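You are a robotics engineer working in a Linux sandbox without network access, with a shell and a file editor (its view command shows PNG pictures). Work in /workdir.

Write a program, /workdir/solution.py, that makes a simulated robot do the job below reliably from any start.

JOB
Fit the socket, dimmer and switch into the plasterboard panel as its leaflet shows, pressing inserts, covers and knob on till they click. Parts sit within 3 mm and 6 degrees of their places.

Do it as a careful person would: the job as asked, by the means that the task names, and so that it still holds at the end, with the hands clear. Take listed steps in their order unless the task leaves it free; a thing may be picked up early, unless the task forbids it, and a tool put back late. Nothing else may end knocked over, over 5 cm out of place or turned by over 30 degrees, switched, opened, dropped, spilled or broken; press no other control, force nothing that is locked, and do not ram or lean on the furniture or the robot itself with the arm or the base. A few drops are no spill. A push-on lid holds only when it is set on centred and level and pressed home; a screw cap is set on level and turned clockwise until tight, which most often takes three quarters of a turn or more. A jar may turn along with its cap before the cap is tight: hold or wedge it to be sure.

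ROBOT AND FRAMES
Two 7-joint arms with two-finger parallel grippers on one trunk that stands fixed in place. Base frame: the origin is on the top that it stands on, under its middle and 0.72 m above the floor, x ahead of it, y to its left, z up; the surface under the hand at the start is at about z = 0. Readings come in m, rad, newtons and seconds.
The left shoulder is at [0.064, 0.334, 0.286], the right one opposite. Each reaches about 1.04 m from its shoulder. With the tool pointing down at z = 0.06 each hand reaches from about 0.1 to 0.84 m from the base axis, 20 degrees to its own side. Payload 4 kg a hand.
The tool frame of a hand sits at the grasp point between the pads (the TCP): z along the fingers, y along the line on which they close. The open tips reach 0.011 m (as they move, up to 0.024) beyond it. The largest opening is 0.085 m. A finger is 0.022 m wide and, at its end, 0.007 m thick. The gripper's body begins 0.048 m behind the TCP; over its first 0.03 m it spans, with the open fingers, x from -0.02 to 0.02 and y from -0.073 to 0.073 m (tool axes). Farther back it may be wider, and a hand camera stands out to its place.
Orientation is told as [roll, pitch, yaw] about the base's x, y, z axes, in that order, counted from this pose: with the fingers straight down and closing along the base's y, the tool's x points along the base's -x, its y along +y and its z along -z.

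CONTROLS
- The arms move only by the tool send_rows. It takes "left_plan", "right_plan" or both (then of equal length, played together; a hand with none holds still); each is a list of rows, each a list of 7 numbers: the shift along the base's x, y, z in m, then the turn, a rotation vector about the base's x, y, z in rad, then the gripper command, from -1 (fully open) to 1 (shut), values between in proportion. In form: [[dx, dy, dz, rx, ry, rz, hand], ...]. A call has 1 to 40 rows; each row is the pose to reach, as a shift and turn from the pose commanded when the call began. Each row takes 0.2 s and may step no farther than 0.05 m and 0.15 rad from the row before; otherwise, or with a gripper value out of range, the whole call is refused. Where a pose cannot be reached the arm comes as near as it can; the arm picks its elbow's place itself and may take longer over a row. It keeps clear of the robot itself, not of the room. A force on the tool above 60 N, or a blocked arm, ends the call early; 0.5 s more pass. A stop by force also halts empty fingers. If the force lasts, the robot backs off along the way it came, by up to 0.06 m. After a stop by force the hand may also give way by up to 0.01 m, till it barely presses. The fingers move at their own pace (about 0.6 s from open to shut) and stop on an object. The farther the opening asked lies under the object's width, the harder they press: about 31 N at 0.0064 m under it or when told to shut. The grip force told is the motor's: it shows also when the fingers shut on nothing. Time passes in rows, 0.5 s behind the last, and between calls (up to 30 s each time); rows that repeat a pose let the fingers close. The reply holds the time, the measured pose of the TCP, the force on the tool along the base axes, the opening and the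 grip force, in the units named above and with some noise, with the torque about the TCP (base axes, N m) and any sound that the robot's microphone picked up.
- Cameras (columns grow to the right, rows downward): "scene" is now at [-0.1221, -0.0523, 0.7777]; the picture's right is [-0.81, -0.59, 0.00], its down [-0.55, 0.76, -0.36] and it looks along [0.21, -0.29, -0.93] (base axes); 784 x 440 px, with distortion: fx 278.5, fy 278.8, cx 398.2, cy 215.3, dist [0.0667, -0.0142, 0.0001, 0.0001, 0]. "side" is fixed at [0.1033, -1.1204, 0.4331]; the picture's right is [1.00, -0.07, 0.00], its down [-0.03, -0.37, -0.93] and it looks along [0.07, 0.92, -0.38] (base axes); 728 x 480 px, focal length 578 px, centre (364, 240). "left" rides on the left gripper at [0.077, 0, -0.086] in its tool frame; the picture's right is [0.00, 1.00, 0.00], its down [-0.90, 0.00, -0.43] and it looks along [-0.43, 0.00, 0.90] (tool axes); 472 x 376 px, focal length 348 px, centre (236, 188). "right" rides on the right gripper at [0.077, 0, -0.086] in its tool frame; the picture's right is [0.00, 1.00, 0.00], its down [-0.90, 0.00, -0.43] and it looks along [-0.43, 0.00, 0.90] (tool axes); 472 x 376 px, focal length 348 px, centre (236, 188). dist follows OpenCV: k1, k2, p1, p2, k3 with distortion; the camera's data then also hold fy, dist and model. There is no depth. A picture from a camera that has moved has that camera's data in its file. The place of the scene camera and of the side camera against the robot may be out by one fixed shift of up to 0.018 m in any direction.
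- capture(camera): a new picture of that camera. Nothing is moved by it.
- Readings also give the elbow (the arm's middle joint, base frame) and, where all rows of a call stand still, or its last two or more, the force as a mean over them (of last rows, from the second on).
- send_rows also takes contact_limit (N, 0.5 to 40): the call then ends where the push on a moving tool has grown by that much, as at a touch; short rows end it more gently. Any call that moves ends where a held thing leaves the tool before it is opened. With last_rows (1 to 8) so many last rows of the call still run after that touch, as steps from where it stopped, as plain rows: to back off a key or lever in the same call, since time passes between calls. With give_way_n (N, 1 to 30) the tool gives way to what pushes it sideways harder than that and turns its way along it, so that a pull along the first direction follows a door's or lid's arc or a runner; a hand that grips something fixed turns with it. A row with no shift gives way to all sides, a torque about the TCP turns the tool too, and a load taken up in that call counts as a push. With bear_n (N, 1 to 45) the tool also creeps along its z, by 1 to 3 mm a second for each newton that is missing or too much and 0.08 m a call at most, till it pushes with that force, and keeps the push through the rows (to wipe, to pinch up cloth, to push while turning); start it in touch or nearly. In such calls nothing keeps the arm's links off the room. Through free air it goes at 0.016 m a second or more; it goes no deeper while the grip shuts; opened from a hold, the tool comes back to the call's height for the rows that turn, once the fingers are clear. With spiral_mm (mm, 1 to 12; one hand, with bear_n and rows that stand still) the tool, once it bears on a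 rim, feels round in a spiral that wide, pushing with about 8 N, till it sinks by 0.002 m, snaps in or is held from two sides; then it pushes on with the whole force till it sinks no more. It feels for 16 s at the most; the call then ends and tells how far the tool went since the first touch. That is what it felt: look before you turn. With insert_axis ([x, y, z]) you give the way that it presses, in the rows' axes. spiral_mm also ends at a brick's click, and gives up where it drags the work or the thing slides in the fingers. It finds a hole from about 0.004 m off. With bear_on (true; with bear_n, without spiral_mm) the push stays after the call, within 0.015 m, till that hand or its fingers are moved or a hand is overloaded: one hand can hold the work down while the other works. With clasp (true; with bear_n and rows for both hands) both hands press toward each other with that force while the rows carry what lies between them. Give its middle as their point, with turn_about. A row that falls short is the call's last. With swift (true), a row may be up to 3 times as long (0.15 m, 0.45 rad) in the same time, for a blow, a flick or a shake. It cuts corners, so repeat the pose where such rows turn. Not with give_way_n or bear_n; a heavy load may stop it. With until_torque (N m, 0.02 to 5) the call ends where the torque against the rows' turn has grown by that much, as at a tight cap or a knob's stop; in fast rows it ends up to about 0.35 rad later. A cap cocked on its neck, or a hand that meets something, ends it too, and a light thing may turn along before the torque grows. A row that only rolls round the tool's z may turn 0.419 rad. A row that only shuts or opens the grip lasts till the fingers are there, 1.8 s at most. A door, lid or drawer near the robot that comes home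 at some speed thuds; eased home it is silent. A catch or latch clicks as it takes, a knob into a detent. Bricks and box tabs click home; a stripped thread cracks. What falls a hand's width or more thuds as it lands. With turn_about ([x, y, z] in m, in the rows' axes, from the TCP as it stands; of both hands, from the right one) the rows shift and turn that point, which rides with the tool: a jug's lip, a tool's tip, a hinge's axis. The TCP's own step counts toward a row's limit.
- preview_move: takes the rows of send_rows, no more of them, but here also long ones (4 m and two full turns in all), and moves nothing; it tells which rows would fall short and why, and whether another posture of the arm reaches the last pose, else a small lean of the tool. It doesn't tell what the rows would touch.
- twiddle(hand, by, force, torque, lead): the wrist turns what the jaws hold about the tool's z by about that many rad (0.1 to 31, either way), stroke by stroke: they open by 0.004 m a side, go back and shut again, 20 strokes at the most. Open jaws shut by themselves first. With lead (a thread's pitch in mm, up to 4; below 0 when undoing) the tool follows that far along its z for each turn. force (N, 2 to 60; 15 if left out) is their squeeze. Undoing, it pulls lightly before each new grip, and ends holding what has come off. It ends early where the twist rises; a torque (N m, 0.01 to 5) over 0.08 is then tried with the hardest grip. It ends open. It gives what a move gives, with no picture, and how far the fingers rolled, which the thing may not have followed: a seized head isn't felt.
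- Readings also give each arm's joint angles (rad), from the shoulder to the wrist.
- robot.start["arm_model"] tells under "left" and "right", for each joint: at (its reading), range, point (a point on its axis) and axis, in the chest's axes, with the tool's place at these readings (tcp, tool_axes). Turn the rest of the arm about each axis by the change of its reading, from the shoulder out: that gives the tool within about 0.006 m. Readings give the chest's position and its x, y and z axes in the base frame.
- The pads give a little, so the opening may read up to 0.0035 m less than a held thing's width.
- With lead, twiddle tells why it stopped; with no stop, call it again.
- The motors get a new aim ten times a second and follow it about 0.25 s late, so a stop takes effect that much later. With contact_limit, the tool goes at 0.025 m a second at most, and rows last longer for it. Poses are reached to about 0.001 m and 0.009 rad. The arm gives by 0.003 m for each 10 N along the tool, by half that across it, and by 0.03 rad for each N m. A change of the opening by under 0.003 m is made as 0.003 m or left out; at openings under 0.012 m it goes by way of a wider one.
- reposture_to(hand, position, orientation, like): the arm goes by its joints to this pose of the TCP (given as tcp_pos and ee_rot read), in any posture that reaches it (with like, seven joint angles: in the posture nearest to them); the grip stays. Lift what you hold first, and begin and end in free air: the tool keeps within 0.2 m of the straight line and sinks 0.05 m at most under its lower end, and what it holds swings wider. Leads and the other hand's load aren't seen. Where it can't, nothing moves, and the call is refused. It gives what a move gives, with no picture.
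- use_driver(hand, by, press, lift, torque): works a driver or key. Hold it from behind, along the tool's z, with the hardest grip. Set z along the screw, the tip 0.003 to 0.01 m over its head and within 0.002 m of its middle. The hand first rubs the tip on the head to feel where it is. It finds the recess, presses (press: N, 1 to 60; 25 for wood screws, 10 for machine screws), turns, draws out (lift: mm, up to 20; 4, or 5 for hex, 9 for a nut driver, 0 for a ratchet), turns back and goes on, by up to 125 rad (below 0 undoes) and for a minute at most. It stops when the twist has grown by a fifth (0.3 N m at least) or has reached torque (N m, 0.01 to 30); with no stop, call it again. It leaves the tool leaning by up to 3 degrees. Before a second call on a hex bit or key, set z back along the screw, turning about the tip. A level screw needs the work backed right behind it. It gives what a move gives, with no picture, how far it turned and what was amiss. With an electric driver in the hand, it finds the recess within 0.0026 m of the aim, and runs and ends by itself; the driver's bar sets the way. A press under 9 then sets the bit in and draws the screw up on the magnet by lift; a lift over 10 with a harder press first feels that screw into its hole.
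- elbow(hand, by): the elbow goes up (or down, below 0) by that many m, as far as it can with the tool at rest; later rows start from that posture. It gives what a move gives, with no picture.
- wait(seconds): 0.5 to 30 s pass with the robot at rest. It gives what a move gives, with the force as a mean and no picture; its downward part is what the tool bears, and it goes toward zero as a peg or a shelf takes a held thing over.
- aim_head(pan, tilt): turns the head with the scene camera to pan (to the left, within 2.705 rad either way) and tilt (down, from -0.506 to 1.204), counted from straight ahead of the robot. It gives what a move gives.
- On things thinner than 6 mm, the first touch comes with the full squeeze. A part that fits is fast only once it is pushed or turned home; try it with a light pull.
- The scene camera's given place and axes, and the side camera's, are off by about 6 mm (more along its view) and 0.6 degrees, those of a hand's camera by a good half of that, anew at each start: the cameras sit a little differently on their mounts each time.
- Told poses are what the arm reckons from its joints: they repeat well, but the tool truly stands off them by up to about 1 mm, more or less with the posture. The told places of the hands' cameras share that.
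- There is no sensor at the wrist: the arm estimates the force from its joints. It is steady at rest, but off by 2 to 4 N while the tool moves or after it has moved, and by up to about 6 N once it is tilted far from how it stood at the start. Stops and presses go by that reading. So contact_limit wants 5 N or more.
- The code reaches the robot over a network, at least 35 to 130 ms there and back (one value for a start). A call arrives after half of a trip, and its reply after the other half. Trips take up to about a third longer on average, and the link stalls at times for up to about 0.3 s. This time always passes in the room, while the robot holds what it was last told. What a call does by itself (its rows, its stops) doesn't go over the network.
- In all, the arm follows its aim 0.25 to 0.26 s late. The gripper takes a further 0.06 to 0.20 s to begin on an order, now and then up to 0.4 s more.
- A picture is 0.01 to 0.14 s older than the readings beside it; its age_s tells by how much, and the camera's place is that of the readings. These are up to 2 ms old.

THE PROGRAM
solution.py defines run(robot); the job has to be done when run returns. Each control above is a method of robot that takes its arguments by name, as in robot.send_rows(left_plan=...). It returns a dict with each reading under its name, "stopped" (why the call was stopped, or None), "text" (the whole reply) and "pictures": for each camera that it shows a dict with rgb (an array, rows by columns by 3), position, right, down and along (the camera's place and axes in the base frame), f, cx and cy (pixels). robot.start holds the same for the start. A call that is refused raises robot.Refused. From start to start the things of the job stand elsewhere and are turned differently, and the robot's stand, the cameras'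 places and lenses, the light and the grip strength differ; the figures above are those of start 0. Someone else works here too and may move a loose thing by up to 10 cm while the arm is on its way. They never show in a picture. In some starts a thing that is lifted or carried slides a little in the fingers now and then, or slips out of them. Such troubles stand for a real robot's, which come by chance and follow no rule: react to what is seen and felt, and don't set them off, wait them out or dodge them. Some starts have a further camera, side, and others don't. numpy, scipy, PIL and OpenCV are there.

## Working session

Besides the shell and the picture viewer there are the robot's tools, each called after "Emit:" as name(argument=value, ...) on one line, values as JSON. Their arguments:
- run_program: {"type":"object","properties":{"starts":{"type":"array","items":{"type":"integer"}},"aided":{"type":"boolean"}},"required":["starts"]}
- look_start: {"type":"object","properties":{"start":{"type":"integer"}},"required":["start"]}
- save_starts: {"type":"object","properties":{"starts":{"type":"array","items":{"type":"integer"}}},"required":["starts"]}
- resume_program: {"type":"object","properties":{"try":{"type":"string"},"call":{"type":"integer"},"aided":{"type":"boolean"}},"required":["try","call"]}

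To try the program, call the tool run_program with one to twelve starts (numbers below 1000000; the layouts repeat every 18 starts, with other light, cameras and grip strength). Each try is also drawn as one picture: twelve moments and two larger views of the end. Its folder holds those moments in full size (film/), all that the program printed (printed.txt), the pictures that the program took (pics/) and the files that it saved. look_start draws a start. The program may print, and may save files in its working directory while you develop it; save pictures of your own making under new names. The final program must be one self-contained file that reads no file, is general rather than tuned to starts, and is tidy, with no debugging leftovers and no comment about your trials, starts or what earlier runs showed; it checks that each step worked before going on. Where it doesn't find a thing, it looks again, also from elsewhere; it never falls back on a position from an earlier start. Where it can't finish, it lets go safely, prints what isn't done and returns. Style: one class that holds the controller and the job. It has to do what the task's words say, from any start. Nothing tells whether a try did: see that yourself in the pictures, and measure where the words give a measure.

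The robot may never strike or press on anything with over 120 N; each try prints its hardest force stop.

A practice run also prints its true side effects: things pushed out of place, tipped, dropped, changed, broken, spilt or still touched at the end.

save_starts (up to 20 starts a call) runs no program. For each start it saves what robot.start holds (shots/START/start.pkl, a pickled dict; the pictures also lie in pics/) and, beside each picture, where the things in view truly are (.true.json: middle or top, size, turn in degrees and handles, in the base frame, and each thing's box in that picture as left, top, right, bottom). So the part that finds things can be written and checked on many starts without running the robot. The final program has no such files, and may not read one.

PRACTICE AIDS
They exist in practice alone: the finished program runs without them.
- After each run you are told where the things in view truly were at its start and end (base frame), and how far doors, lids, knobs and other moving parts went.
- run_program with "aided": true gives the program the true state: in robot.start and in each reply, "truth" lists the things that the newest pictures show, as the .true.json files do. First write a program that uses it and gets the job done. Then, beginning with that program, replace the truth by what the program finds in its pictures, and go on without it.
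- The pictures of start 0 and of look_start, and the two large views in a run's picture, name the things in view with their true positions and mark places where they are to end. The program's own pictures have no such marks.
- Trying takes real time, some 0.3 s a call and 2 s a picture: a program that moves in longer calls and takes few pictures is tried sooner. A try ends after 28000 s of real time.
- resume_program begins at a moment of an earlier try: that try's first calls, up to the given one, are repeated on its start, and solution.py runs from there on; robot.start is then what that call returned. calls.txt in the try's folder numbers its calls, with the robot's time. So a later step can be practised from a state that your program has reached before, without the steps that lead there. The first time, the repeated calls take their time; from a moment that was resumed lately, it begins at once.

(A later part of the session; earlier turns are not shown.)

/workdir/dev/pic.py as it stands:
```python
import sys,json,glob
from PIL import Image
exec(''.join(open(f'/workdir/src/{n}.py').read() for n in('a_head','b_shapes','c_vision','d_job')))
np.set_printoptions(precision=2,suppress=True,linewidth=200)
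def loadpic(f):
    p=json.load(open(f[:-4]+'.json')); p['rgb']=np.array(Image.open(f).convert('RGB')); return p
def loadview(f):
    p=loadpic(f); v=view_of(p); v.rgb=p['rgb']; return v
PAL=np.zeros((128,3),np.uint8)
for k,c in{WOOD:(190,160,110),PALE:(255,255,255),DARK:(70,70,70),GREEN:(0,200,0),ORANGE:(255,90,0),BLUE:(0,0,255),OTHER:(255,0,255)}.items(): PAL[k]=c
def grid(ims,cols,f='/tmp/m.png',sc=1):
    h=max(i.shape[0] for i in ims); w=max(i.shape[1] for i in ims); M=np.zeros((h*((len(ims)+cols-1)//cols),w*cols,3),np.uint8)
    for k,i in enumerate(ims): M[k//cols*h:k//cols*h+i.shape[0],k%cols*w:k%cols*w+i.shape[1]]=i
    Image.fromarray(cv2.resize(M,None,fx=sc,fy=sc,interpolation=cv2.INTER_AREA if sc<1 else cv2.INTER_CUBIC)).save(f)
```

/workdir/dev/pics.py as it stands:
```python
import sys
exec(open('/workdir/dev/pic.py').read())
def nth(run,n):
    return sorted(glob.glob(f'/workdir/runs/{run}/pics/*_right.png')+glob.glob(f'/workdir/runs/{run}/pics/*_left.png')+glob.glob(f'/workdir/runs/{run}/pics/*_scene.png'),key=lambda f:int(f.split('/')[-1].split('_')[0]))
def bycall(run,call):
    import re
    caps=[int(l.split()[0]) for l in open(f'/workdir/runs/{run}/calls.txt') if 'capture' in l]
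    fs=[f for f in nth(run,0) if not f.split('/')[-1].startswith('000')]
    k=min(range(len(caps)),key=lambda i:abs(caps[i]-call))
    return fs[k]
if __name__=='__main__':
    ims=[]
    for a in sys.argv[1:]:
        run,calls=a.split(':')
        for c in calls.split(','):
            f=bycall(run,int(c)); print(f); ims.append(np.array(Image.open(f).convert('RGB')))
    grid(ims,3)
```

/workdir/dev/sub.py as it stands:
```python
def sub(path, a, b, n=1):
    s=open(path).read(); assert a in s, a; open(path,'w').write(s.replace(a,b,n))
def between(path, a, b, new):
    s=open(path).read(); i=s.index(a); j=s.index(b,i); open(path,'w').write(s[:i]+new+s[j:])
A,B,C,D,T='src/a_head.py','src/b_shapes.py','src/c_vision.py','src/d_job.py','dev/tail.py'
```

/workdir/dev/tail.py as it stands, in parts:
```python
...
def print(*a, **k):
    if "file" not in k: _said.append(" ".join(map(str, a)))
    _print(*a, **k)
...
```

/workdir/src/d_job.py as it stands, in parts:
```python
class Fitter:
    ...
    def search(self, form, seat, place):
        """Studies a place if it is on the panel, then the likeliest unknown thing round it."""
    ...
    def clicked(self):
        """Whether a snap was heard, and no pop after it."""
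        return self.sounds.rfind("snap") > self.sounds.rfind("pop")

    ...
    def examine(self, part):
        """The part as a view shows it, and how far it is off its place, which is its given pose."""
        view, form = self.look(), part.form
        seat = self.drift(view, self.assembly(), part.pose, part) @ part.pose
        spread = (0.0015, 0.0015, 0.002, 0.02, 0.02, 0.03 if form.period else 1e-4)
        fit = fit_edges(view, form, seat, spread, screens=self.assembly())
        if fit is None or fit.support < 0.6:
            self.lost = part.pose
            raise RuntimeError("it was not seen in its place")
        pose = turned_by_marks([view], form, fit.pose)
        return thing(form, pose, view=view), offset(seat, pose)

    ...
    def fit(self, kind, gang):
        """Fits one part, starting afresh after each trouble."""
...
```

Emit:
run_program(starts=[171,172,173,174,175,176,177,178,179,180,181,182])

```text
start 171: the program ran to its end; ended at 695 s after 410 calls; force stops 0; side effects: none; picture: runs/061_start171/film.png
truly, at the start (base frame, m): wall box middle [0.149, -0.064, 0.024], turned -121.0 degrees; wall box middle [0.277, -0.059, 0.024], turned -111.0 degrees; wall box middle [0.413, -0.004, 0.024], turned -113.0 degrees; triple frame middle [0.436, -0.275, 0.006], turned -106.0 degrees; socket insert middle [0.516, -0.481, 0.02], turned -106.0 degrees; dimmer insert middle [0.148, -0.511, 0.028], turned -119.0 degrees; switch insert middle [0.315, -0.532, 0.02], turned -101.0 degrees; socket cover middle [0.113, 0.061, 0.007], turned -119.0 degrees; dimmer cover middle [0.168, -0.633, 0.007], turned -102.0 degrees; switch rocker middle [0.31, 0.039, 0.007], turned -98.0 degrees; dimmer knob middle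 [0.371, -0.652, 0.008], turned -104.0 degrees; panel leaflet middle [0.629, -0.173, 0.133], turned -89.0 degrees; worn stator middle [0.34, 0.155, 0.05], turned -90.0 degrees; wing nut middle [0.43, 0.17, 0.012], turned -120.0 degrees; new stator middle [0.24, 0.16, 0.05], turned -90.0 degrees
truly, at the end (base frame, m): wall box middle [0.26, -0.209, 0.034], turned -91.0 degrees; wall box middle [0.259, -0.352, 0.034], turned -90.0 degrees; triple frame middle [0.26, -0.28, 0.062], turned -90.0 degrees; socket insert middle [0.26, -0.209, 0.05], turned -90.0 degrees; dimmer insert middle [0.26, -0.28, 0.057], turned -90.0 degrees; switch insert middle [0.26, -0.351, 0.05], turned -90.0 degrees; socket cover middle [0.26, -0.209, 0.066], turned -90.0 degrees; dimmer cover middle [0.26, -0.28, 0.066], turned -90.0 degrees; switch rocker middle [0.26, -0.351, 0.066], turned -89.0 degrees; dimmer knob middle [0.26, -0.28, 0.082], turned -82.0 degrees; scrap tray middle [0.275, 0.545, 0.018], turned -90.0 degrees; outlet flange middle [0.405, 0.375, 0.027], turned -87.0 degrees; pump leaflet middle [0.649, 0.335, 0.133], turned -90.0 degrees; wing nut middle [0.43, 0.245, 0.012], turned -70.0 degrees
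switch rocker: it slipped out of the fingers

start 172: the program ran to its end; ended at 703 s after 429 calls; force stops 0; side effects: none; picture: runs/061_start172/film.png
truly, at the start (base frame, m): wall box middle [0.122, -0.024, 0.024], turned -74.0 degrees; wall box middle [0.247, -0.057, 0.024], turned -79.0 degrees; wall box middle [0.405, -0.066, 0.024], turned -58.0 degrees; triple frame middle [0.406, -0.356, 0.006], turned -81.0 degrees; socket insert middle [0.458, -0.546, 0.02], turned -100.0 degrees; switch insert middle [0.246, -0.526, 0.02], turned -94.0 degrees; socket cover middle [0.224, 0.072, 0.007], turned -108.0 degrees; dimmer cover middle [0.32, -0.649, 0.007], turned -95.0 degrees; switch rocker middle [0.361, 0.033, 0.007], turned -75.0 degrees; dimmer knob middle [0.366, -0.534, 0.008], turned -121.0 degrees; panel leaflet middle [0.596, -0.15, 0.133], turned -85.0 degrees; worn stator middle [0.34, 0.155, 0.05], turned -90.0 degrees; wing nut middle [0.43, 0.17, 0.012], turned -120.0 degrees; new stator middle [0.24, 0.16, 0.05], turned -90.0 degrees
truly, at the end (base frame, m): wall box middle [0.26, -0.28, 0.034], turned -90.0 degrees; wall box middle [0.261, -0.209, 0.034], turned -88.0 degrees; wall box middle [0.26, -0.352, 0.034], turned -90.0 degrees; triple frame middle [0.26, -0.28, 0.062], turned -90.0 degrees; socket insert middle [0.26, -0.209, 0.05], turned -91.0 degrees; switch insert middle [0.26, -0.351, 0.05], turned -90.0 degrees; socket cover middle [0.26, -0.209, 0.066], turned -90.0 degrees; dimmer cover middle [0.26, -0.28, 0.066], turned -90.0 degrees; switch rocker middle [0.26, -0.351, 0.066], turned -90.0 degrees; dimmer knob middle [0.26, -0.28, 0.082], turned -54.0 degrees; scrap tray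 middle [0.275, 0.545, 0.018], turned -90.0 degrees; outlet flange middle [0.405, 0.375, 0.027], turned -87.0 degrees; pump leaflet middle [0.649, 0.335, 0.133], turned -90.0 degrees; wing nut middle [0.43, 0.245, 0.012], turned -70.0 degrees

start 173: the program ran to its end; ended at 641 s after 414 calls; force stops 0; side effects: none; picture: runs/061_start173/film.png
truly, at the start (base frame, m): wall box middle [0.129, -0.036, 0.024], turned -91.0 degrees; wall box middle [0.235, -0.032, 0.024], turned -100.0 degrees; wall box middle [0.425, -0.04, 0.024], turned -87.0 degrees; triple frame middle [0.413, -0.228, 0.006], turned -77.0 degrees; socket insert middle [0.413, -0.478, 0.02], turned -76.0 degrees; dimmer insert middle [0.191, -0.481, 0.028], turned -100.0 degrees; switch insert middle [0.314, -0.525, 0.02], turned -86.0 degrees; socket cover middle [0.243, 0.083, 0.007], turned -112.0 degrees; dimmer cover middle [0.173, -0.626, 0.007], turned -113.0 degrees; switch rocker middle [0.361, 0.052, 0.007], turned -62.0 degrees; dimmer knob middle [0.437, -0.563, 0.008], turned -65.0 degrees; panel leaflet middle [0.621, -0.321, 0.133], turned -88.0 degrees; worn stator middle [0.34, 0.155, 0.05], turned -90.0 degrees; wing nut middle [0.43, 0.17, 0.012], turned -120.0 degrees; new stator middle [0.24, 0.16, 0.05], turned -90.0 degrees
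truly, at the end (base frame, m): wall box middle [0.26, -0.351, 0.034], turned -92.0 degrees; wall box middle [0.26, -0.28, 0.034], turned -92.0 degrees; wall box middle [0.26, -0.209, 0.034], turned -91.0 degrees; triple frame middle [0.26, -0.28, 0.062], turned -90.0 degrees; socket insert middle [0.26, -0.209, 0.05], turned -90.0 degrees; dimmer insert middle [0.26, -0.28, 0.057], turned -90.0 degrees; switch insert middle [0.26, -0.351, 0.05], turned -90.0 degrees; socket cover middle [0.26, -0.209, 0.066], turned -90.0 degrees; dimmer cover middle [0.26, -0.28, 0.066], turned -90.0 degrees; switch rocker middle [0.26, -0.351, 0.066], turned -90.0 degrees; dimmer knob middle [0.26, -0.28, 0.082], turned -20.0 degrees; scrap tray middle [0.275, 0.545, 0.018], turned -90.0 degrees; outlet flange middle [0.405, 0.375, 0.027], turned -87.0 degrees; panel leaflet middle [0.621, -0.321, 0.133], turned -88.0 degrees; pump leaflet middle [0.649, 0.335, 0.133], turned -90.0 degrees; wing nut middle [0.43, 0.245, 0.012], turned -70.0 degrees

start 174: the program ran to its end; ended at 581 s after 377 calls; force stops 0; side effects: none; picture: runs/061_start174/film.png
truly, at the start (base frame, m): wall box middle [0.143, -0.103, 0.024], turned -122.0 degrees; wall box middle [0.308, -0.041, 0.024], turned -112.0 degrees; wall box middle [0.431, -0.083, 0.024], turned -92.0 degrees; triple frame middle [0.406, -0.264, 0.006], turned -82.0 degrees; socket insert middle [0.43, -0.489, 0.02], turned -112.0 degrees; dimmer insert middle [0.143, -0.494, 0.028], turned -87.0 degrees; switch insert middle [0.301, -0.52, 0.02], turned -99.0 degrees; socket cover middle [0.144, 0.073, 0.007], turned -118.0 degrees; dimmer cover middle [0.134, -0.617, 0.007], turned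 -97.0 degrees; switch rocker middle [0.413, 0.039, 0.007], turned -83.0 degrees; dimmer knob middle [0.311, -0.652, 0.008], turned -84.0 degrees; panel leaflet middle [0.613, -0.261, 0.133], turned -95.0 degrees; worn stator middle [0.34, 0.155, 0.05], turned -90.0 degrees; wing nut middle [0.43, 0.17, 0.012], turned -120.0 degrees; new stator middle [0.24, 0.16, 0.05], turned -90.0 degrees
truly, at the end (base frame, m): wall box middle [0.26, -0.279, 0.034], turned -90.0 degrees; wall box middle [0.26, -0.209, 0.034], turned -90.0 degrees; triple frame middle [0.26, -0.28, 0.062], turned -90.0 degrees; socket insert middle [0.26, -0.209, 0.05], turned -90.0 degrees; dimmer insert middle [0.26, -0.28, 0.057], turned -90.0 degrees; switch insert middle [0.26, -0.351, 0.05], turned -90.0 degrees; socket cover middle [0.26, -0.209, 0.066], turned -90.0 degrees; dimmer cover middle [0.26, -0.28, 0.066], turned -90.0 degrees; switch rocker middle [0.26, -0.351, 0.066], turned -90.0 degrees; dimmer knob middle [0.26, -0.28, 0.082], turned -151.0 degrees; scrap tray middle [0.275, 0.545, 0.018], turned -90.0 degrees; outlet flange middle [0.405, 0.375, 0.027], turned -87.0 degrees; pump leaflet middle [0.649, 0.335, 0.133], turned -90.0 degrees; wing nut middle [0.43, 0.245, 0.012], turned -70.0 degrees; panel leaflet middle [0.613, -0.261, 0.133], turned -95.0 degrees

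start 175: the program ran to its end; ended at 965 s after 554 calls; force stops 0; side effects: none; picture: runs/061_start175/film.png
truly, at the start (base frame, m): wall box middle [0.174, -0.035, 0.024], turned -103.0 degrees; wall box middle [0.329, -0.036, 0.024], turned -92.0 degrees; wall box middle [0.452, -0.008, 0.024], turned -72.0 degrees; triple frame middle [0.375, -0.276, 0.006], turned -89.0 degrees; socket insert middle [0.407, -0.552, 0.02], turned -96.0 degrees; dimmer insert middle [0.151, -0.443, 0.028], turned -70.0 degrees; switch insert middle [0.258, -0.514, 0.02], turned -102.0 degrees; socket cover middle [0.189, 0.074, 0.007], turned -80.0 degrees; dimmer cover middle [0.143, -0.633, 0.007], turned -65.0 degrees; switch rocker middle [0.356, 0.069, 0.007], turned -61.0 degrees; dimmer knob middle [0.342, -0.63, 0.008], turned -82.0 degrees; worn stator middle [0.34, 0.155, 0.05], turned -90.0 degrees; wing nut middle [0.43, 0.17, 0.012], turned -120.0 degrees; new stator middle [0.24, 0.16, 0.05], turned -90.0 degrees; panel leaflet middle [0.6, -0.317, 0.133], turned -95.0 degrees; wing nut middle [0.43, 0.245, 0.012], turned -70.0 degrees
truly, at the end (base frame, m): wall box middle [0.26, -0.351, 0.034], turned -90.0 degrees; wall box middle [0.259, -0.28, 0.034], turned -91.0 degrees; wall box middle [0.26, -0.208, 0.034], turned -90.0 degrees; triple frame middle [0.26, -0.28, 0.062], turned -90.0 degrees; socket insert middle [0.26, -0.209, 0.05], turned -90.0 degrees; dimmer insert middle [0.26, -0.28, 0.057], turned -90.0 degrees; switch insert middle [0.26, -0.351, 0.05], turned -90.0 degrees; socket cover middle [0.26, -0.209, 0.066], turned -90.0 degrees; dimmer cover middle [0.26, -0.28, 0.066], turned -90.0 degrees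; switch rocker middle [0.26, -0.351, 0.066], turned -89.0 degrees; dimmer knob middle [0.26, -0.28, 0.082], turned -38.0 degrees; scrap tray middle [0.275, 0.545, 0.018], turned -90.0 degrees; outlet flange middle [0.405, 0.375, 0.027], turned -87.0 degrees; panel leaflet middle [0.6, -0.317, 0.133], turned -95.0 degrees; pump leaflet middle [0.649, 0.335, 0.133], turned -90.0 degrees; wing nut middle [0.43, 0.245, 0.012], turned -70.0 degrees
wall box: it was not between the fingers
socket cover: it slipped out of the fingers
dimmer cover: it was not seen in its place

start 176: the program ran to its end; ended at 647 s after 418 calls; force stops 0; side effects: none; picture: runs/061_start176/film.png
truly, at the start (base frame, m): wall box middle [0.122, -0.167, 0.024], turned -54.0 degrees; wall box middle [0.239, -0.073, 0.024], turned -101.0 degrees; wall box middle [0.407, -0.035, 0.024], turned -76.0 degrees; triple frame middle [0.383, -0.213, 0.006], turned -96.0 degrees; socket insert middle [0.484, -0.533, 0.02], turned -83.0 degrees; dimmer insert middle [0.123, -0.485, 0.028], turned -85.0 degrees; switch insert middle [0.325, -0.481, 0.02], turned -98.0 degrees; socket cover middle [0.1, -0.026, 0.007], turned -73.0 degrees; dimmer cover middle [0.181, -0.575, 0.007], turned -92.0 degrees; switch rocker middle [0.388, 0.067, 0.007], turned -118.0 degrees; dimmer knob middle [0.309, -0.605, 0.008], turned -115.0 degrees; panel leaflet middle [0.595, -0.217, 0.133], turned -94.0 degrees; worn stator middle [0.34, 0.155, 0.05], turned -90.0 degrees; wing nut middle [0.43, 0.17, 0.012], turned -120.0 degrees; wing nut middle [0.43, 0.245, 0.012], turned -70.0 degrees; new stator middle [0.24, 0.16, 0.05], turned -90.0 degrees
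truly, at the end (base frame, m): wall box middle [0.26, -0.351, 0.034], turned -90.0 degrees; wall box middle [0.26, -0.28, 0.034], turned -87.0 degrees; wall box middle [0.26, -0.209, 0.034], turned -92.0 degrees; triple frame middle [0.26, -0.28, 0.062], turned -90.0 degrees; socket insert middle [0.26, -0.209, 0.05], turned -90.0 degrees; dimmer insert middle [0.26, -0.28, 0.057], turned -90.0 degrees; switch insert middle [0.26, -0.351, 0.05], turned -91.0 degrees; socket cover middle [0.26, -0.209, 0.066], turned -90.0 degrees; dimmer cover middle [0.26, -0.28, 0.066], turned -90.0 degrees; switch rocker middle [0.26, -0.351, 0.066], turned -90.0 degrees; dimmer knob middle [0.26, -0.28, 0.082], turned -71.0 degrees; scrap tray middle [0.275, 0.545, 0.018], turned -90.0 degrees; outlet flange middle [0.405, 0.375, 0.027], turned -87.0 degrees; pump leaflet middle [0.649, 0.335, 0.133], turned -90.0 degrees; wing nut middle [0.43, 0.245, 0.012], turned -70.0 degrees

start 177: the program ran to its end; ended at 688 s after 408 calls; force stops 0; side effects: none; picture: runs/061_start177/film.png
truly, at the start (base frame, m): wall box middle [0.109, -0.064, 0.024], turned -97.0 degrees; wall box middle [0.287, -0.068, 0.024], turned -100.0 degrees; wall box middle [0.416, -0.037, 0.024], turned -84.0 degrees; triple frame middle [0.409, -0.351, 0.006], turned -89.0 degrees; socket insert middle [0.395, -0.585, 0.02], turned -85.0 degrees; dimmer insert middle [0.169, -0.504, 0.028], turned -83.0 degrees; switch insert middle [0.294, -0.497, 0.02], turned -107.0 degrees; socket cover middle [0.247, 0.026, 0.007], turned -54.0 degrees; dimmer cover middle [0.221, -0.596, 0.007], turned -88.0 degrees; switch rocker middle [0.393, 0.051, 0.007], turned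 -74.0 degrees; dimmer knob middle [0.315, -0.632, 0.008], turned -95.0 degrees; panel leaflet middle [0.656, -0.266, 0.133], turned -93.0 degrees; worn stator middle [0.34, 0.155, 0.05], turned -90.0 degrees; wing nut middle [0.43, 0.17, 0.012], turned -120.0 degrees; new stator middle [0.24, 0.16, 0.05], turned -90.0 degrees
truly, at the end (base frame, m): wall box middle [0.26, -0.28, 0.034], turned -92.0 degrees; wall box middle [0.26, -0.208, 0.034], turned -90.0 degrees; triple frame middle [0.26, -0.28, 0.062], turned -90.0 degrees; socket insert middle [0.26, -0.209, 0.05], turned -91.0 degrees; dimmer insert middle [0.26, -0.28, 0.057], turned -89.0 degrees; switch insert middle [0.26, -0.351, 0.05], turned -90.0 degrees; socket cover middle [0.26, -0.209, 0.066], turned -90.0 degrees; dimmer cover middle [0.26, -0.28, 0.066], turned -90.0 degrees; switch rocker middle [0.26, -0.351, 0.066], turned -90.0 degrees; dimmer knob middle [0.26, -0.28, 0.082], turned -163.0 degrees; scrap tray middle [0.275, 0.545, 0.018], turned -90.0 degrees; outlet flange middle [0.405, 0.375, 0.027], turned -87.0 degrees; pump leaflet middle [0.649, 0.335, 0.133], turned -90.0 degrees; wing nut middle [0.43, 0.245, 0.012], turned -70.0 degrees
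wall box: it was not between the fingers

start 178: the program ran to its end; ended at 591 s after 370 calls; force stops 0; side effects: none; picture: runs/061_start178/film.png
truly, at the start (base frame, m): wall box middle [0.108, -0.063, 0.024], turned -84.0 degrees; wall box middle [0.274, -0.042, 0.024], turned -107.0 degrees; wall box middle [0.408, -0.056, 0.024], turned -81.0 degrees; triple frame middle [0.402, -0.233, 0.006], turned -82.0 degrees; socket insert middle [0.434, -0.559, 0.02], turned -73.0 degrees; dimmer insert middle [0.181, -0.495, 0.028], turned -118.0 degrees; switch insert middle [0.329, -0.503, 0.02], turned -104.0 degrees; socket cover middle [0.175, 0.038, 0.007], turned -101.0 degrees; dimmer cover middle [0.196, -0.601, 0.007], turned -99.0 degrees; switch rocker middle [0.31, 0.063, 0.007], turned -78.0 degrees; dimmer knob middle [0.352, -0.597, 0.008], turned -116.0 degrees; panel leaflet middle [0.628, -0.233, 0.133], turned -100.0 degrees; wing nut middle [0.43, 0.17, 0.012], turned -120.0 degrees; worn stator middle [0.34, 0.155, 0.05], turned -90.0 degrees; wing nut middle [0.43, 0.245, 0.012], turned -70.0 degrees; new stator middle [0.24, 0.16, 0.05], turned -90.0 degrees
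truly, at the end (base frame, m): wall box middle [0.26, -0.351, 0.034], turned -89.0 degrees; wall box middle [0.26, -0.28, 0.034], turned -91.0 degrees; wall box middle [0.26, -0.209, 0.034], turned -90.0 degrees; triple frame middle [0.26, -0.28, 0.062], turned -90.0 degrees; socket insert middle [0.26, -0.209, 0.05], turned -89.0 degrees; dimmer insert middle [0.26, -0.28, 0.057], turned -90.0 degrees; switch insert middle [0.26, -0.351, 0.05], turned -89.0 degrees; socket cover middle [0.26, -0.209, 0.066], turned -90.0 degrees; dimmer cover middle [0.26, -0.28, 0.066], turned -90.0 degrees; switch rocker middle [0.26, -0.351, 0.066], turned -89.0 degrees; dimmer knob middle [0.26, -0.28, 0.082], turned -116.0 degrees; scrap tray middle [0.275, 0.545, 0.018], turned -90.0 degrees; outlet flange middle [0.405, 0.375, 0.027], turned -87.0 degrees; pump leaflet middle [0.649, 0.335, 0.133], turned -90.0 degrees; wing nut middle [0.43, 0.245, 0.012], turned -70.0 degrees

start 179: the program ran to its end; ended at 647 s after 406 calls; force stops 0; side effects: none; picture: runs/061_start179/film.png
truly, at the start (base frame, m): wall box middle [0.504, 0.241, 0.024], turned -166.0 degrees; wall box middle [0.605, 0.053, 0.024], turned -169.0 degrees; wall box middle [0.603, -0.13, 0.024], turned 152.0 degrees; triple frame middle [0.428, -0.035, 0.006], turned -173.0 degrees; socket insert middle [0.102, -0.089, 0.02], turned -179.0 degrees; dimmer insert middle [0.251, 0.238, 0.028], turned -177.0 degrees; switch insert middle [0.177, 0.027, 0.02], turned -175.0 degrees; socket cover middle [0.615, 0.148, 0.007], turned 175.0 degrees; dimmer cover middle [0.119, 0.2, 0.007], turned -169.0 degrees; switch rocker middle [0.719, -0.04, 0.007], turned 164.0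 degrees; dimmer knob middle [0.1, 0.095, 0.008], turned 176.0 degrees; worn stator middle [0.805, 0.01, 0.05], turned 180.0 degrees
truly, at the end (base frame, m): wall box middle [0.441, 0.09, 0.034], turned -179.0 degrees; wall box middle [0.37, 0.089, 0.034], turned 179.0 degrees; wall box middle [0.299, 0.09, 0.034], turned -179.0 degrees; triple frame middle [0.37, 0.09, 0.062], turned 180.0 degrees; socket insert middle [0.441, 0.09, 0.05], turned -180.0 degrees; dimmer insert middle [0.37, 0.09, 0.057], turned 180.0 degrees; switch insert middle [0.299, 0.09, 0.05], turned -180.0 degrees; socket cover middle [0.441, 0.09, 0.066], turned 180.0 degrees; dimmer cover middle [0.37, 0.09, 0.066], turned 179.0 degrees; switch rocker middle [0.299, 0.09, 0.066], turned -180.0 degrees; dimmer knob middle [0.37, 0.09, 0.082], turned -162.0 degrees

start 180: the program ran to its end; ended at 635 s after 401 calls; force stops 0; side effects: none; picture: runs/061_start180/film.png
truly, at the start (base frame, m): wall box middle [0.18, -0.077, 0.024], turned -109.0 degrees; wall box middle [0.313, -0.076, 0.024], turned -74.0 degrees; wall box middle [0.496, -0.101, 0.024], turned -74.0 degrees; triple frame middle [0.42, -0.278, 0.006], turned -90.0 degrees; socket insert middle [0.442, -0.521, 0.02], turned -82.0 degrees; dimmer insert middle [0.194, -0.488, 0.028], turned -86.0 degrees; switch insert middle [0.336, -0.509, 0.02], turned -104.0 degrees; socket cover middle [0.272, 0.079, 0.007], turned -79.0 degrees; dimmer cover middle [0.109, -0.565, 0.007], turned -94.0 degrees; switch rocker middle [0.382, 0.022, 0.007], turned -106.0 degrees; dimmer knob middle [0.321, -0.637, 0.008], turned -76.0 degrees; worn stator middle [0.34, 0.155, 0.05], turned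 -90.0 degrees; panel leaflet middle [0.662, -0.22, 0.133], turned -91.0 degrees; wing nut middle [0.43, 0.17, 0.012], turned -120.0 degrees; new stator middle [0.24, 0.16, 0.05], turned -90.0 degrees
truly, at the end (base frame, m): wall box middle [0.26, -0.28, 0.034], turned -90.0 degrees; wall box middle [0.26, -0.209, 0.034], turned -90.0 degrees; wall box middle [0.26, -0.351, 0.034], turned -92.0 degrees; triple frame middle [0.259, -0.28, 0.062], turned -90.0 degrees; socket insert middle [0.26, -0.209, 0.05], turned -91.0 degrees; dimmer insert middle [0.26, -0.28, 0.057], turned -90.0 degrees; switch insert middle [0.26, -0.351, 0.05], turned -90.0 degrees; socket cover middle [0.26, -0.209, 0.066], turned -90.0 degrees; dimmer cover middle [0.26, -0.28, 0.066], turned -90.0 degrees; switch rocker middle [0.26, -0.351, 0.066], turned -90.0 degrees; dimmer knob middle [0.26, -0.28, 0.082], turned -53.0 degrees; scrap tray middle [0.275, 0.545, 0.018], turned -90.0 degrees; outlet flange middle [0.405, 0.375, 0.027], turned -87.0 degrees; pump leaflet middle [0.649, 0.335, 0.133], turned -90.0 degrees; wing nut middle [0.43, 0.245, 0.012], turned -70.0 degrees

start 181: the program ran to its end; ended at 762 s after 437 calls; force stops 0; side effects: none; picture: runs/061_start181/film.png
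truly, at the start (base frame, m): wall box middle [0.11, -0.136, 0.024], turned -94.0 degrees; wall box middle [0.249, -0.076, 0.024], turned -69.0 degrees; wall box middle [0.478, -0.046, 0.024], turned -104.0 degrees; triple frame middle [0.43, -0.257, 0.006], turned -82.0 degrees; socket insert middle [0.408, -0.469, 0.02], turned -107.0 degrees; dimmer insert middle [0.144, -0.521, 0.028], turned -103.0 degrees; switch insert middle [0.256, -0.498, 0.02], turned -99.0 degrees; socket cover middle [0.138, 0.001, 0.007], turned -122.0 degrees; dimmer cover middle [0.265, -0.608, 0.007], turned -81.0 degrees; switch rocker middle [0.33, 0.043, 0.007], turned -54.0 degrees; dimmer knob middle [0.366, -0.575, 0.008], turned -107.0 degrees; panel leaflet middle [0.641, -0.251, 0.133], turned -89.0 degrees; worn stator middle [0.34, 0.155, 0.05], turned -90.0 degrees; wing nut middle [0.43, 0.17, 0.012], turned -120.0 degrees; new stator middle [0.24, 0.16, 0.05], turned -90.0 degrees
truly, at the end (base frame, m): wall box middle [0.26, -0.28, 0.034], turned -90.0 degrees; wall box middle [0.261, -0.209, 0.034], turned -89.0 degrees; wall box middle [0.26, -0.351, 0.034], turned -90.0 degrees; triple frame middle [0.26, -0.28, 0.062], turned -90.0 degrees; socket insert middle [0.26, -0.209, 0.05], turned -91.0 degrees; dimmer insert middle [0.26, -0.28, 0.057], turned -90.0 degrees; switch insert middle [0.26, -0.351, 0.05], turned -90.0 degrees; socket cover middle [0.26, -0.209, 0.066], turned -90.0 degrees; dimmer cover middle [0.26, -0.28, 0.066], turned -90.0 degrees; switch rocker middle [0.26, -0.351, 0.066], turned -90.0 degrees; dimmer knob middle [0.26, -0.28, 0.082], turned -61.0 degrees; scrap tray middle [0.275, 0.545, 0.018], turned -90.0 degrees; outlet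 flange middle [0.405, 0.375, 0.027], turned -87.0 degrees; pump leaflet middle [0.649, 0.335, 0.133], turned -90.0 degrees; wing nut middle [0.43, 0.245, 0.012], turned -70.0 degrees
wall box: it was not between the fingers

start 182: the program ran to its end; ended at 1004 s after 516 calls; force stops 0; side effects: none; picture: runs/061_start182/film.png
truly, at the start (base frame, m): wall box middle [0.148, -0.066, 0.024], turned -122.0 degrees; wall box middle [0.318, -0.076, 0.024], turned -90.0 degrees; wall box middle [0.458, -0.045, 0.024], turned -82.0 degrees; triple frame middle [0.424, -0.291, 0.006], turned -94.0 degrees; socket insert middle [0.378, -0.472, 0.02], turned -118.0 degrees; dimmer insert middle [0.181, -0.51, 0.028], turned -94.0 degrees; switch insert middle [0.276, -0.482, 0.02], turned -94.0 degrees; socket cover middle [0.153, 0.079, 0.007], turned -100.0 degrees; dimmer cover middle [0.149, -0.601, 0.007], turned -91.0 degrees; switch rocker middle [0.348, 0.022, 0.007], turned -99.0 degrees; dimmer knob middle [0.34, -0.607, 0.008], turned -58.0 degrees; panel leaflet middle [0.606, -0.352, 0.133], turned -93.0 degrees; worn stator middle [0.34, 0.155, 0.05], turned -90.0 degrees; wing nut middle [0.43, 0.17, 0.012], turned -120.0 degrees; new stator middle [0.24, 0.16, 0.05], turned -90.0 degrees
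truly, at the end (base frame, m): wall box middle [0.26, -0.28, 0.034], turned -92.0 degrees; wall box middle [0.26, -0.351, 0.034], turned -90.0 degrees; wall box middle [0.26, -0.21, 0.034], turned -90.0 degrees; triple frame middle [0.26, -0.28, 0.062], turned -90.0 degrees; socket insert middle [0.26, -0.209, 0.05], turned -90.0 degrees; dimmer insert middle [0.26, -0.28, 0.057], turned -90.0 degrees; switch insert middle [0.26, -0.351, 0.05], turned -91.0 degrees; socket cover middle [0.26, -0.209, 0.066], turned -90.0 degrees; dimmer cover middle [0.26, -0.28, 0.066], turned -90.0 degrees; switch rocker middle [0.26, -0.351, 0.066], turned -90.0 degrees; dimmer knob middle [0.26, -0.28, 0.082], turned -56.0 degrees; scrap tray middle [0.275, 0.545, 0.018], turned -90.0 degrees; outlet flange middle [0.405, 0.375, 0.027], turned -87.0 degrees; panel leaflet middle [0.606, -0.352, 0.133], turned -93.0 degrees; pump leaflet middle [0.649, 0.335, 0.133], turned -90.0 degrees; wing nut middle [0.43, 0.245, 0.012], turned -70.0 degrees
switch insert: it slipped out of the fingers
switch insert: it slipped out of the fingers
```

```bash
cd /workdir; sed -n "/start ('dimmer cover/,/== ('dimmer cover/p" runs/061_start175/log.txt | cut -c1-190; grep -c "^== (" runs/061*/log.txt | tr '\n' ' '
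```

```text
== start ('dimmer cover', 1)
  plan dimmer cover [ 143.1 -632.8    0. ] 25.2 cost 0.27 turn 180 lean -0.14 final
  travel #379 [ 153.8 -627.7   91.7] -154.8 [0.31, -1.13, 0.11, 1.57, -0.14, 0.0] j [-1.1  0.4  0.1  2.3  0.2  0.5  1.4]
  plan dimmer cover [ 143.3 -632.4   -0. ] 25.1 cost -0.04 turn 180 lean -0.14 final
  measure True [-0.6 -0.1 -0.2] [ 0.  0. -2.] sup 0.98
  measure True [-0.3 -0.4 -0.2] [ 0. -0.  1.] sup 0.95
  travel #394 [ 262.6 -280.1  130.3] 179.9 [0.25, 0.2, 0.15, -0.2, -0.14, 0.0] j [ 0.1  0.2 -0.1  2.4 -0.   0.7 -0.2]
  held  [0.4 0.2 0.3] [ 0. -3.  3.] sup 0.94 top 0.13
  drift 1 [ 0.8 -0.6  0.2] [-0.  0. -1.] sup 0.98 n 171
   #400 t=707 {'contact_limit': 7} z=89.8 tip=68.4 F [-0.2, -0.4, 1.7] w 0.0547 the force on the tool changed by as much 
  lower_in True [-0.2  0.2  3.6] [-2.  2. -5.]
  travel #403 [ 263.4 -280.7  120.7] 179.9 [0.25, 0.2, 0.14, -0.2, -0.14, 0.0] j [ 0.1  0.2 -0.1  2.4  0.   0.7 -0.2]
   #406 t=717 {'contact_limit': 7} z=87.8 tip=68.2 F [0.1, -0.7, 2.0] w 0.0624 the force on the tool changed by as much 
   #412 t=725 {'contact_limit': 22} z=90.9 tip=69.7 F [-0.9, -0.9, 0.3] w 0.0547 the force on the tool changed by as much snap
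  drift 9 [ 0.1 -0.2  0.1] [-1.  0.  0.] sup 0.83 n 464
  RECOVER #416 pic 85  w 0.0848 [ 263.4 -280.4  135.7] -180.0 sup 0.54 ['dimmer cover: it was not seen in its place']
  travel #419 [ 340.6 -522.   326.2] 145.6 [0.34, -0.6, 0.35, 0.0, 0.0, 0.0] j [-0.4  0.1  0.3  1.7 -0.   1.4  0. ]
  travel #420 [ 340.6 -522.   326.2] 145.6 [0.34, -0.6, 0.35, 0.0, 0.0, 0.0] j [-0.4  0.1  0.3  1.7 -0.   1.4  0. ]
  travel #422 [ 259.8 -241.1  217.9] 90.0 [0.27, 0.73, 0.23, -2.31, 0.3, 0.0] j [ 0.7  0.  -0.   2.2  0.2  1.1 -2.4]
  travel #425 [ 229.7 -227.9  210.5] 120.0 [0.24, 1.13, 0.2, -2.18, 0.45, 0.0] j [ 0.9  0.  -0.2  2.3  0.4  1.1 -2.4]
  travel #428 [ 279.5 -260.4  220.5] -135.0 [0.27, 0.39, 0.24, 0.4, -0.15, 0.0] j [0.4 0.  0.  2.1 0.1 1.1 0.4]
  travel #431 [ 259.8 -340.4  210.5] -90.0 [0.25, -0.63, 0.2, 2.2, 0.45, 0.0] j [-0.5  0.   0.2  2.3 -0.4  1.1  2.4]
  travel #433 [ 340.6 -522.   326.2] 145.6 [0.34, -0.6, 0.35, 0.0, 0.0, 0.0] j [-0.4  0.1  0.2  1.7 -0.   1.4  0. ]
  SEARCH dimmer cover [ 259.8 -280.1   73. ] #420-433 [('[ 259.7 -280.4   58.3] -90.0', 'tilt 0.03')] merits [(52, 0.0), (12, 0.0), (-241, 0.2)]
  plan dimmer cover [ 259.7 -280.4   58.3] -90.0 cost 0.49 turn -0 lean -0.28 final
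  travel #435 [ 261.7 -255.5  148.6] -90.0 [0.27, 0.67, 0.16, 0.9, -0.3, -0.02] j [ 0.3  0.2 -0.4  2.3  0.4  0.9  0.5]
  measure True [-0.  -0.5  0.1] [ 5. -6. -3.] sup 0.69
  plan dimmer cover [ 259.6 -280.9   58.4] -90.2 cost 0.19 turn -0 lean -0.28 final
  measure True [0.1 0.4 0.1] [  9. -10.   1.] sup 0.68
  measure True [0.1 0.3 0.4] [ 5. -2. -4.] sup 0.69
   #449 t=803 {} z=116.9 tip=94.6 F [-1.4, -0.3, -2.6] w 0.0547 None pop
  travel #450 [ 259.8 -274.6  131.2] -90.1 [0.24, 0.61, 0.14, 0.96, -0.28, 0.0] j [ 0.3  0.2 -0.4  2.4  0.4  0.8  0.5]
  held  [ 0.5  1.4 -0.5] [-17.   1.   3.] sup 0.69 top 0.13
  travel #452 [379.8 -66.8 131.2] -90.1 [0.47, 0.83, 0.14, 0.74, -0.28, 0.0] j [ 0.6  0.6 -0.4  1.7  0.4  1.2  0.4]
  held  [-0.1  1.7 -2.1] [27.  1.  1.] sup 0.69 top 0.13
  held SLID [-0.1 -0.9 -4. ] [9. 1. 2.] sup 0.85 top 0.13
  held  [-0.1  0.1  0.1] [ 1. -0.  0.] sup 0.87 top 0.13
  travel #454 [ 260.  -273.6  135.1] -90.2 [0.25, 0.63, 0.15, 0.94, -0.29, 0.0] j [ 0.3  0.2 -0.4  2.4  0.4  0.8  0.5]
  drift 1 [ 0.5 -0.2 -0. ] [-0. -0.  2.] sup 1.00 n 77
   #460 t=817 {'contact_limit': 7} z=99.6 tip=77.2 F [-0.4, -1.9, 0.4] w 0.0547 the force on the tool changed by as much 
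  WIGGLE sank 0.4 [-2.0, -2.4, 7.9]
   #462 t=823 {'contact_limit': 7} z=98.9 tip=76.5 F [-0.9, -3.2, -1.2] w 0.0547 the force on the tool changed by as much 
   #463 t=831 {'bear_n': 10, 'spiral_mm': 4, 'insert_axis': [0, 0, -1]} z=91.1 tip=68.8 F [-0.8, -2.0, 0.0] w 0.0547 it sank and bears again, or is held from 
   #464 t=832 {'contact_limit': 7} z=91.1 tip=68.8 F [-0.5, -1.4, 0.4] w 0.0547 the force on the tool changed by as much 
  lower_in True [-0.6 -1.   0.1] [0. 1. 8.]
  travel #467 [ 263.1 -280.3  120.6] -179.9 [0.25, 0.2, 0.14, -0.2, -0.14, 0.0] j [ 0.1  0.2 -0.1  2.4 -0.   0.7 -0.2]
   #469 t=843 {'contact_limit': 7} z=88.0 tip=68.4 F [-1.0, 0.4, 1.7] w 0.0624 the force on the tool changed by as much 
   #475 t=851 {'contact_limit': 22} z=90.8 tip=69.6 F [-2.1, -1.7, -0.1] w 0.055 the force on the tool changed by as much snap
  drift 9 [ 0.1  0.2 -0. ] [0. 0. 1.] sup 0.79 n 447
  inspect [ 0.4 -0.3  0.3] [-4. -6.  5.] sup 0.69 n 58
== ('dimmer cover', 1) None t=855 #479
runs/061_start171/log.txt:11 runs/061_start172/log.txt:11 runs/061_start173/log.txt:11 runs/061_start174/log.txt:11 runs/061_start175/log.txt:11 runs/061_start176/log.txt:11 runs/061_start177/log.txt:11 runs/061_start178/log.txt:11 runs/061_start179/log.txt:11 runs/061_start180/log.txt:11 runs/061_start181/log.txt:11 runs/061_start182/log.txt:11 
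```

```bash
cd /workdir; python - <<'E'
import glob,re,collections,numpy as np
d=collections.defaultdict(list); h=collections.defaultdict(list); me=collections.defaultdict(list)
for f in glob.glob('runs/05[2-9]*/log.txt')+glob.glob('runs/06*/log.txt')+glob.glob('runs/04[56]*/log.txt'):
    k=None
    for l in open(f):
        m=re.match(r"== start \('(.*?)'",l)
        if m: k=m[1]
        if l.startswith('  inspect') : d[k].append(float(re.search(r'sup (\S+)',l)[1]))
        if l.startswith('  held') : h[k].append(float(re.search(r'sup (\S+)',l)[1]))
        if l.startswith('  measure True') : me[k].append(float(re.search(r'sup (\S+)',l)[1]))
for name,dd in(('inspect',d),('held',h),('measure',me)):
    print(name)
    for k,v in dd.items(): print('  ',k,len(v),np.sort(v)[:8],np.median(v))
E
python dev/pics.py 061_start175:416,479,436
```

```text
inspect
   wall box 251 [0.95 0.97 0.97 0.97 0.98 0.98 0.98 0.98] 1.0
   socket insert 93 [0.85 0.87 0.88 0.88 0.89 0.89 0.89 0.9 ] 0.95
   dimmer insert 101 [0.87 0.93 0.94 0.96 0.96 0.97 0.97 0.97] 1.0
   switch insert 78 [0.92 0.93 0.94 0.98 0.99 0.99 0.99 0.99] 1.0
   frame 68 [0.95 0.96 0.96 0.96 0.97 0.98 0.98 0.98] 1.0
   socket cover 72 [0.68 0.8  0.82 0.82 0.82 0.82 0.82 0.83] 0.875
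   dimmer cover 66 [0.64 0.69 0.72 0.75 0.75 0.75 0.76 0.79] 0.93
   switch rocker 66 [0.66 0.72 0.75 0.77 0.78 0.79 0.79 0.79] 0.91
   knob 65 [0.96 0.96 0.96 0.96 0.96 0.96 0.96 0.96] 0.98
held
   wall box 213 [0.85 0.86 0.91 0.92 0.92 0.92 0.93 0.93] 0.99
   socket insert 253 [0.5  0.53 0.56 0.57 0.58 0.59 0.59 0.63] 0.88
   dimmer insert 211 [0.33 0.35 0.57 0.57 0.62 0.66 0.67 0.68] 0.84
   switch insert 123 [0.36 0.73 0.76 0.77 0.77 0.78 0.78 0.78] 0.88
   frame 84 [0.22 0.86 0.87 0.88 0.88 0.88 0.89 0.89] 0.93
   socket cover 120 [0.72 0.76 0.77 0.78 0.78 0.78 0.78 0.78] 0.89
   dimmer cover 86 [0.69 0.69 0.75 0.77 0.78 0.79 0.82 0.84] 0.9
   switch rocker 167 [0.47 0.62 0.63 0.65 0.65 0.65 0.66 0.67] 0.9
   knob 74 [0.59 0.87 0.9  0.9  0.93 0.96 0.96 0.97] 1.0
measure
   wall box 519 [0.86 0.87 0.87 0.89 0.89 0.9  0.9  0.91] 0.98
   socket insert 209 [0.69 0.76 0.76 0.76 0.77 0.78 0.78 0.78] 0.9
   dimmer insert 308 [0.65 0.67 0.68 0.69 0.69 0.69 0.69 0.69] 0.87
   switch insert 196 [0.74 0.78 0.78 0.79 0.79 0.8  0.8  0.8 ] 0.92
   frame 233 [0.86 0.88 0.9  0.9  0.91 0.91 0.91 0.91] 0.98
   socket cover 260 [0.64 0.64 0.65 0.67 0.71 0.72 0.73 0.74] 0.92
   dimmer cover 205 [0.68 0.69 0.69 0.69 0.7  0.71 0.74 0.76] 0.94
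   switch rocker 196 [0.68 0.68 0.7  0.71 0.72 0.74 0.75 0.76] 0.92
   knob 175 [0.8  0.81 0.82 0.89 0.91 0.91 0.91 0.91] 0.96
/workdir/runs/061_start175/pics/458_right.png
/workdir/runs/061_start175/pics/524_right.png
/workdir/runs/061_start175/pics/480_right.png
```

View /tmp/m.png

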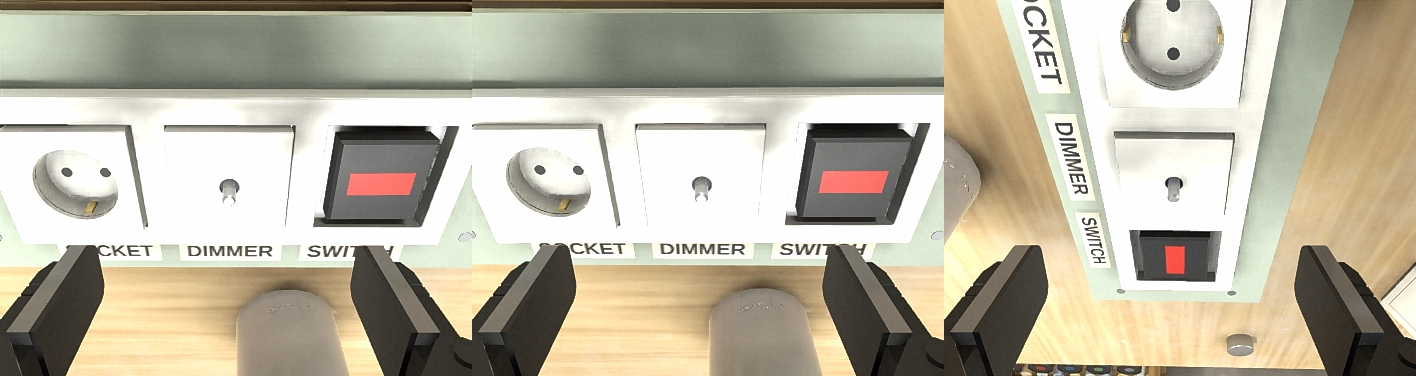

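```bash
cd /workdir; python - <<'E'
exec(open('dev/sub.py').read())
sub(D,"""        if fit is None or fit.support < 0.6:
            self.lost = part.pose""","""        if fit is None or fit.support < (0.3 if form.clicks and self.clicked() else 0.6):
            self.lost = part.pose""")
E
ls -d runs/*start48; cat dev/expo.py; ls shots | wc -l
```

```text
runs/038_start48
runs/043_start48
exec(open('/workdir/dev/pic.py').read())
import os
for s in sorted(map(int,os.listdir('shots'))):
    if s<int(sys.argv[1]): continue
    out=[];flag=False
    for c in ('right','left','scene'):
        i=np.array(Image.open(f'shots/{s}/pics/000_{c}.png').convert('RGB'))
        sat=(i>=253).any(2).mean(); med=np.median(i.mean(2))
        out.append(f'{med:.0f}/{sat:.2f}')
        flag|= sat>0.06 or med<70
    if flag or len(sys.argv)>2: print(s,*out,'***'*int(flag),end=' | ')
118
```

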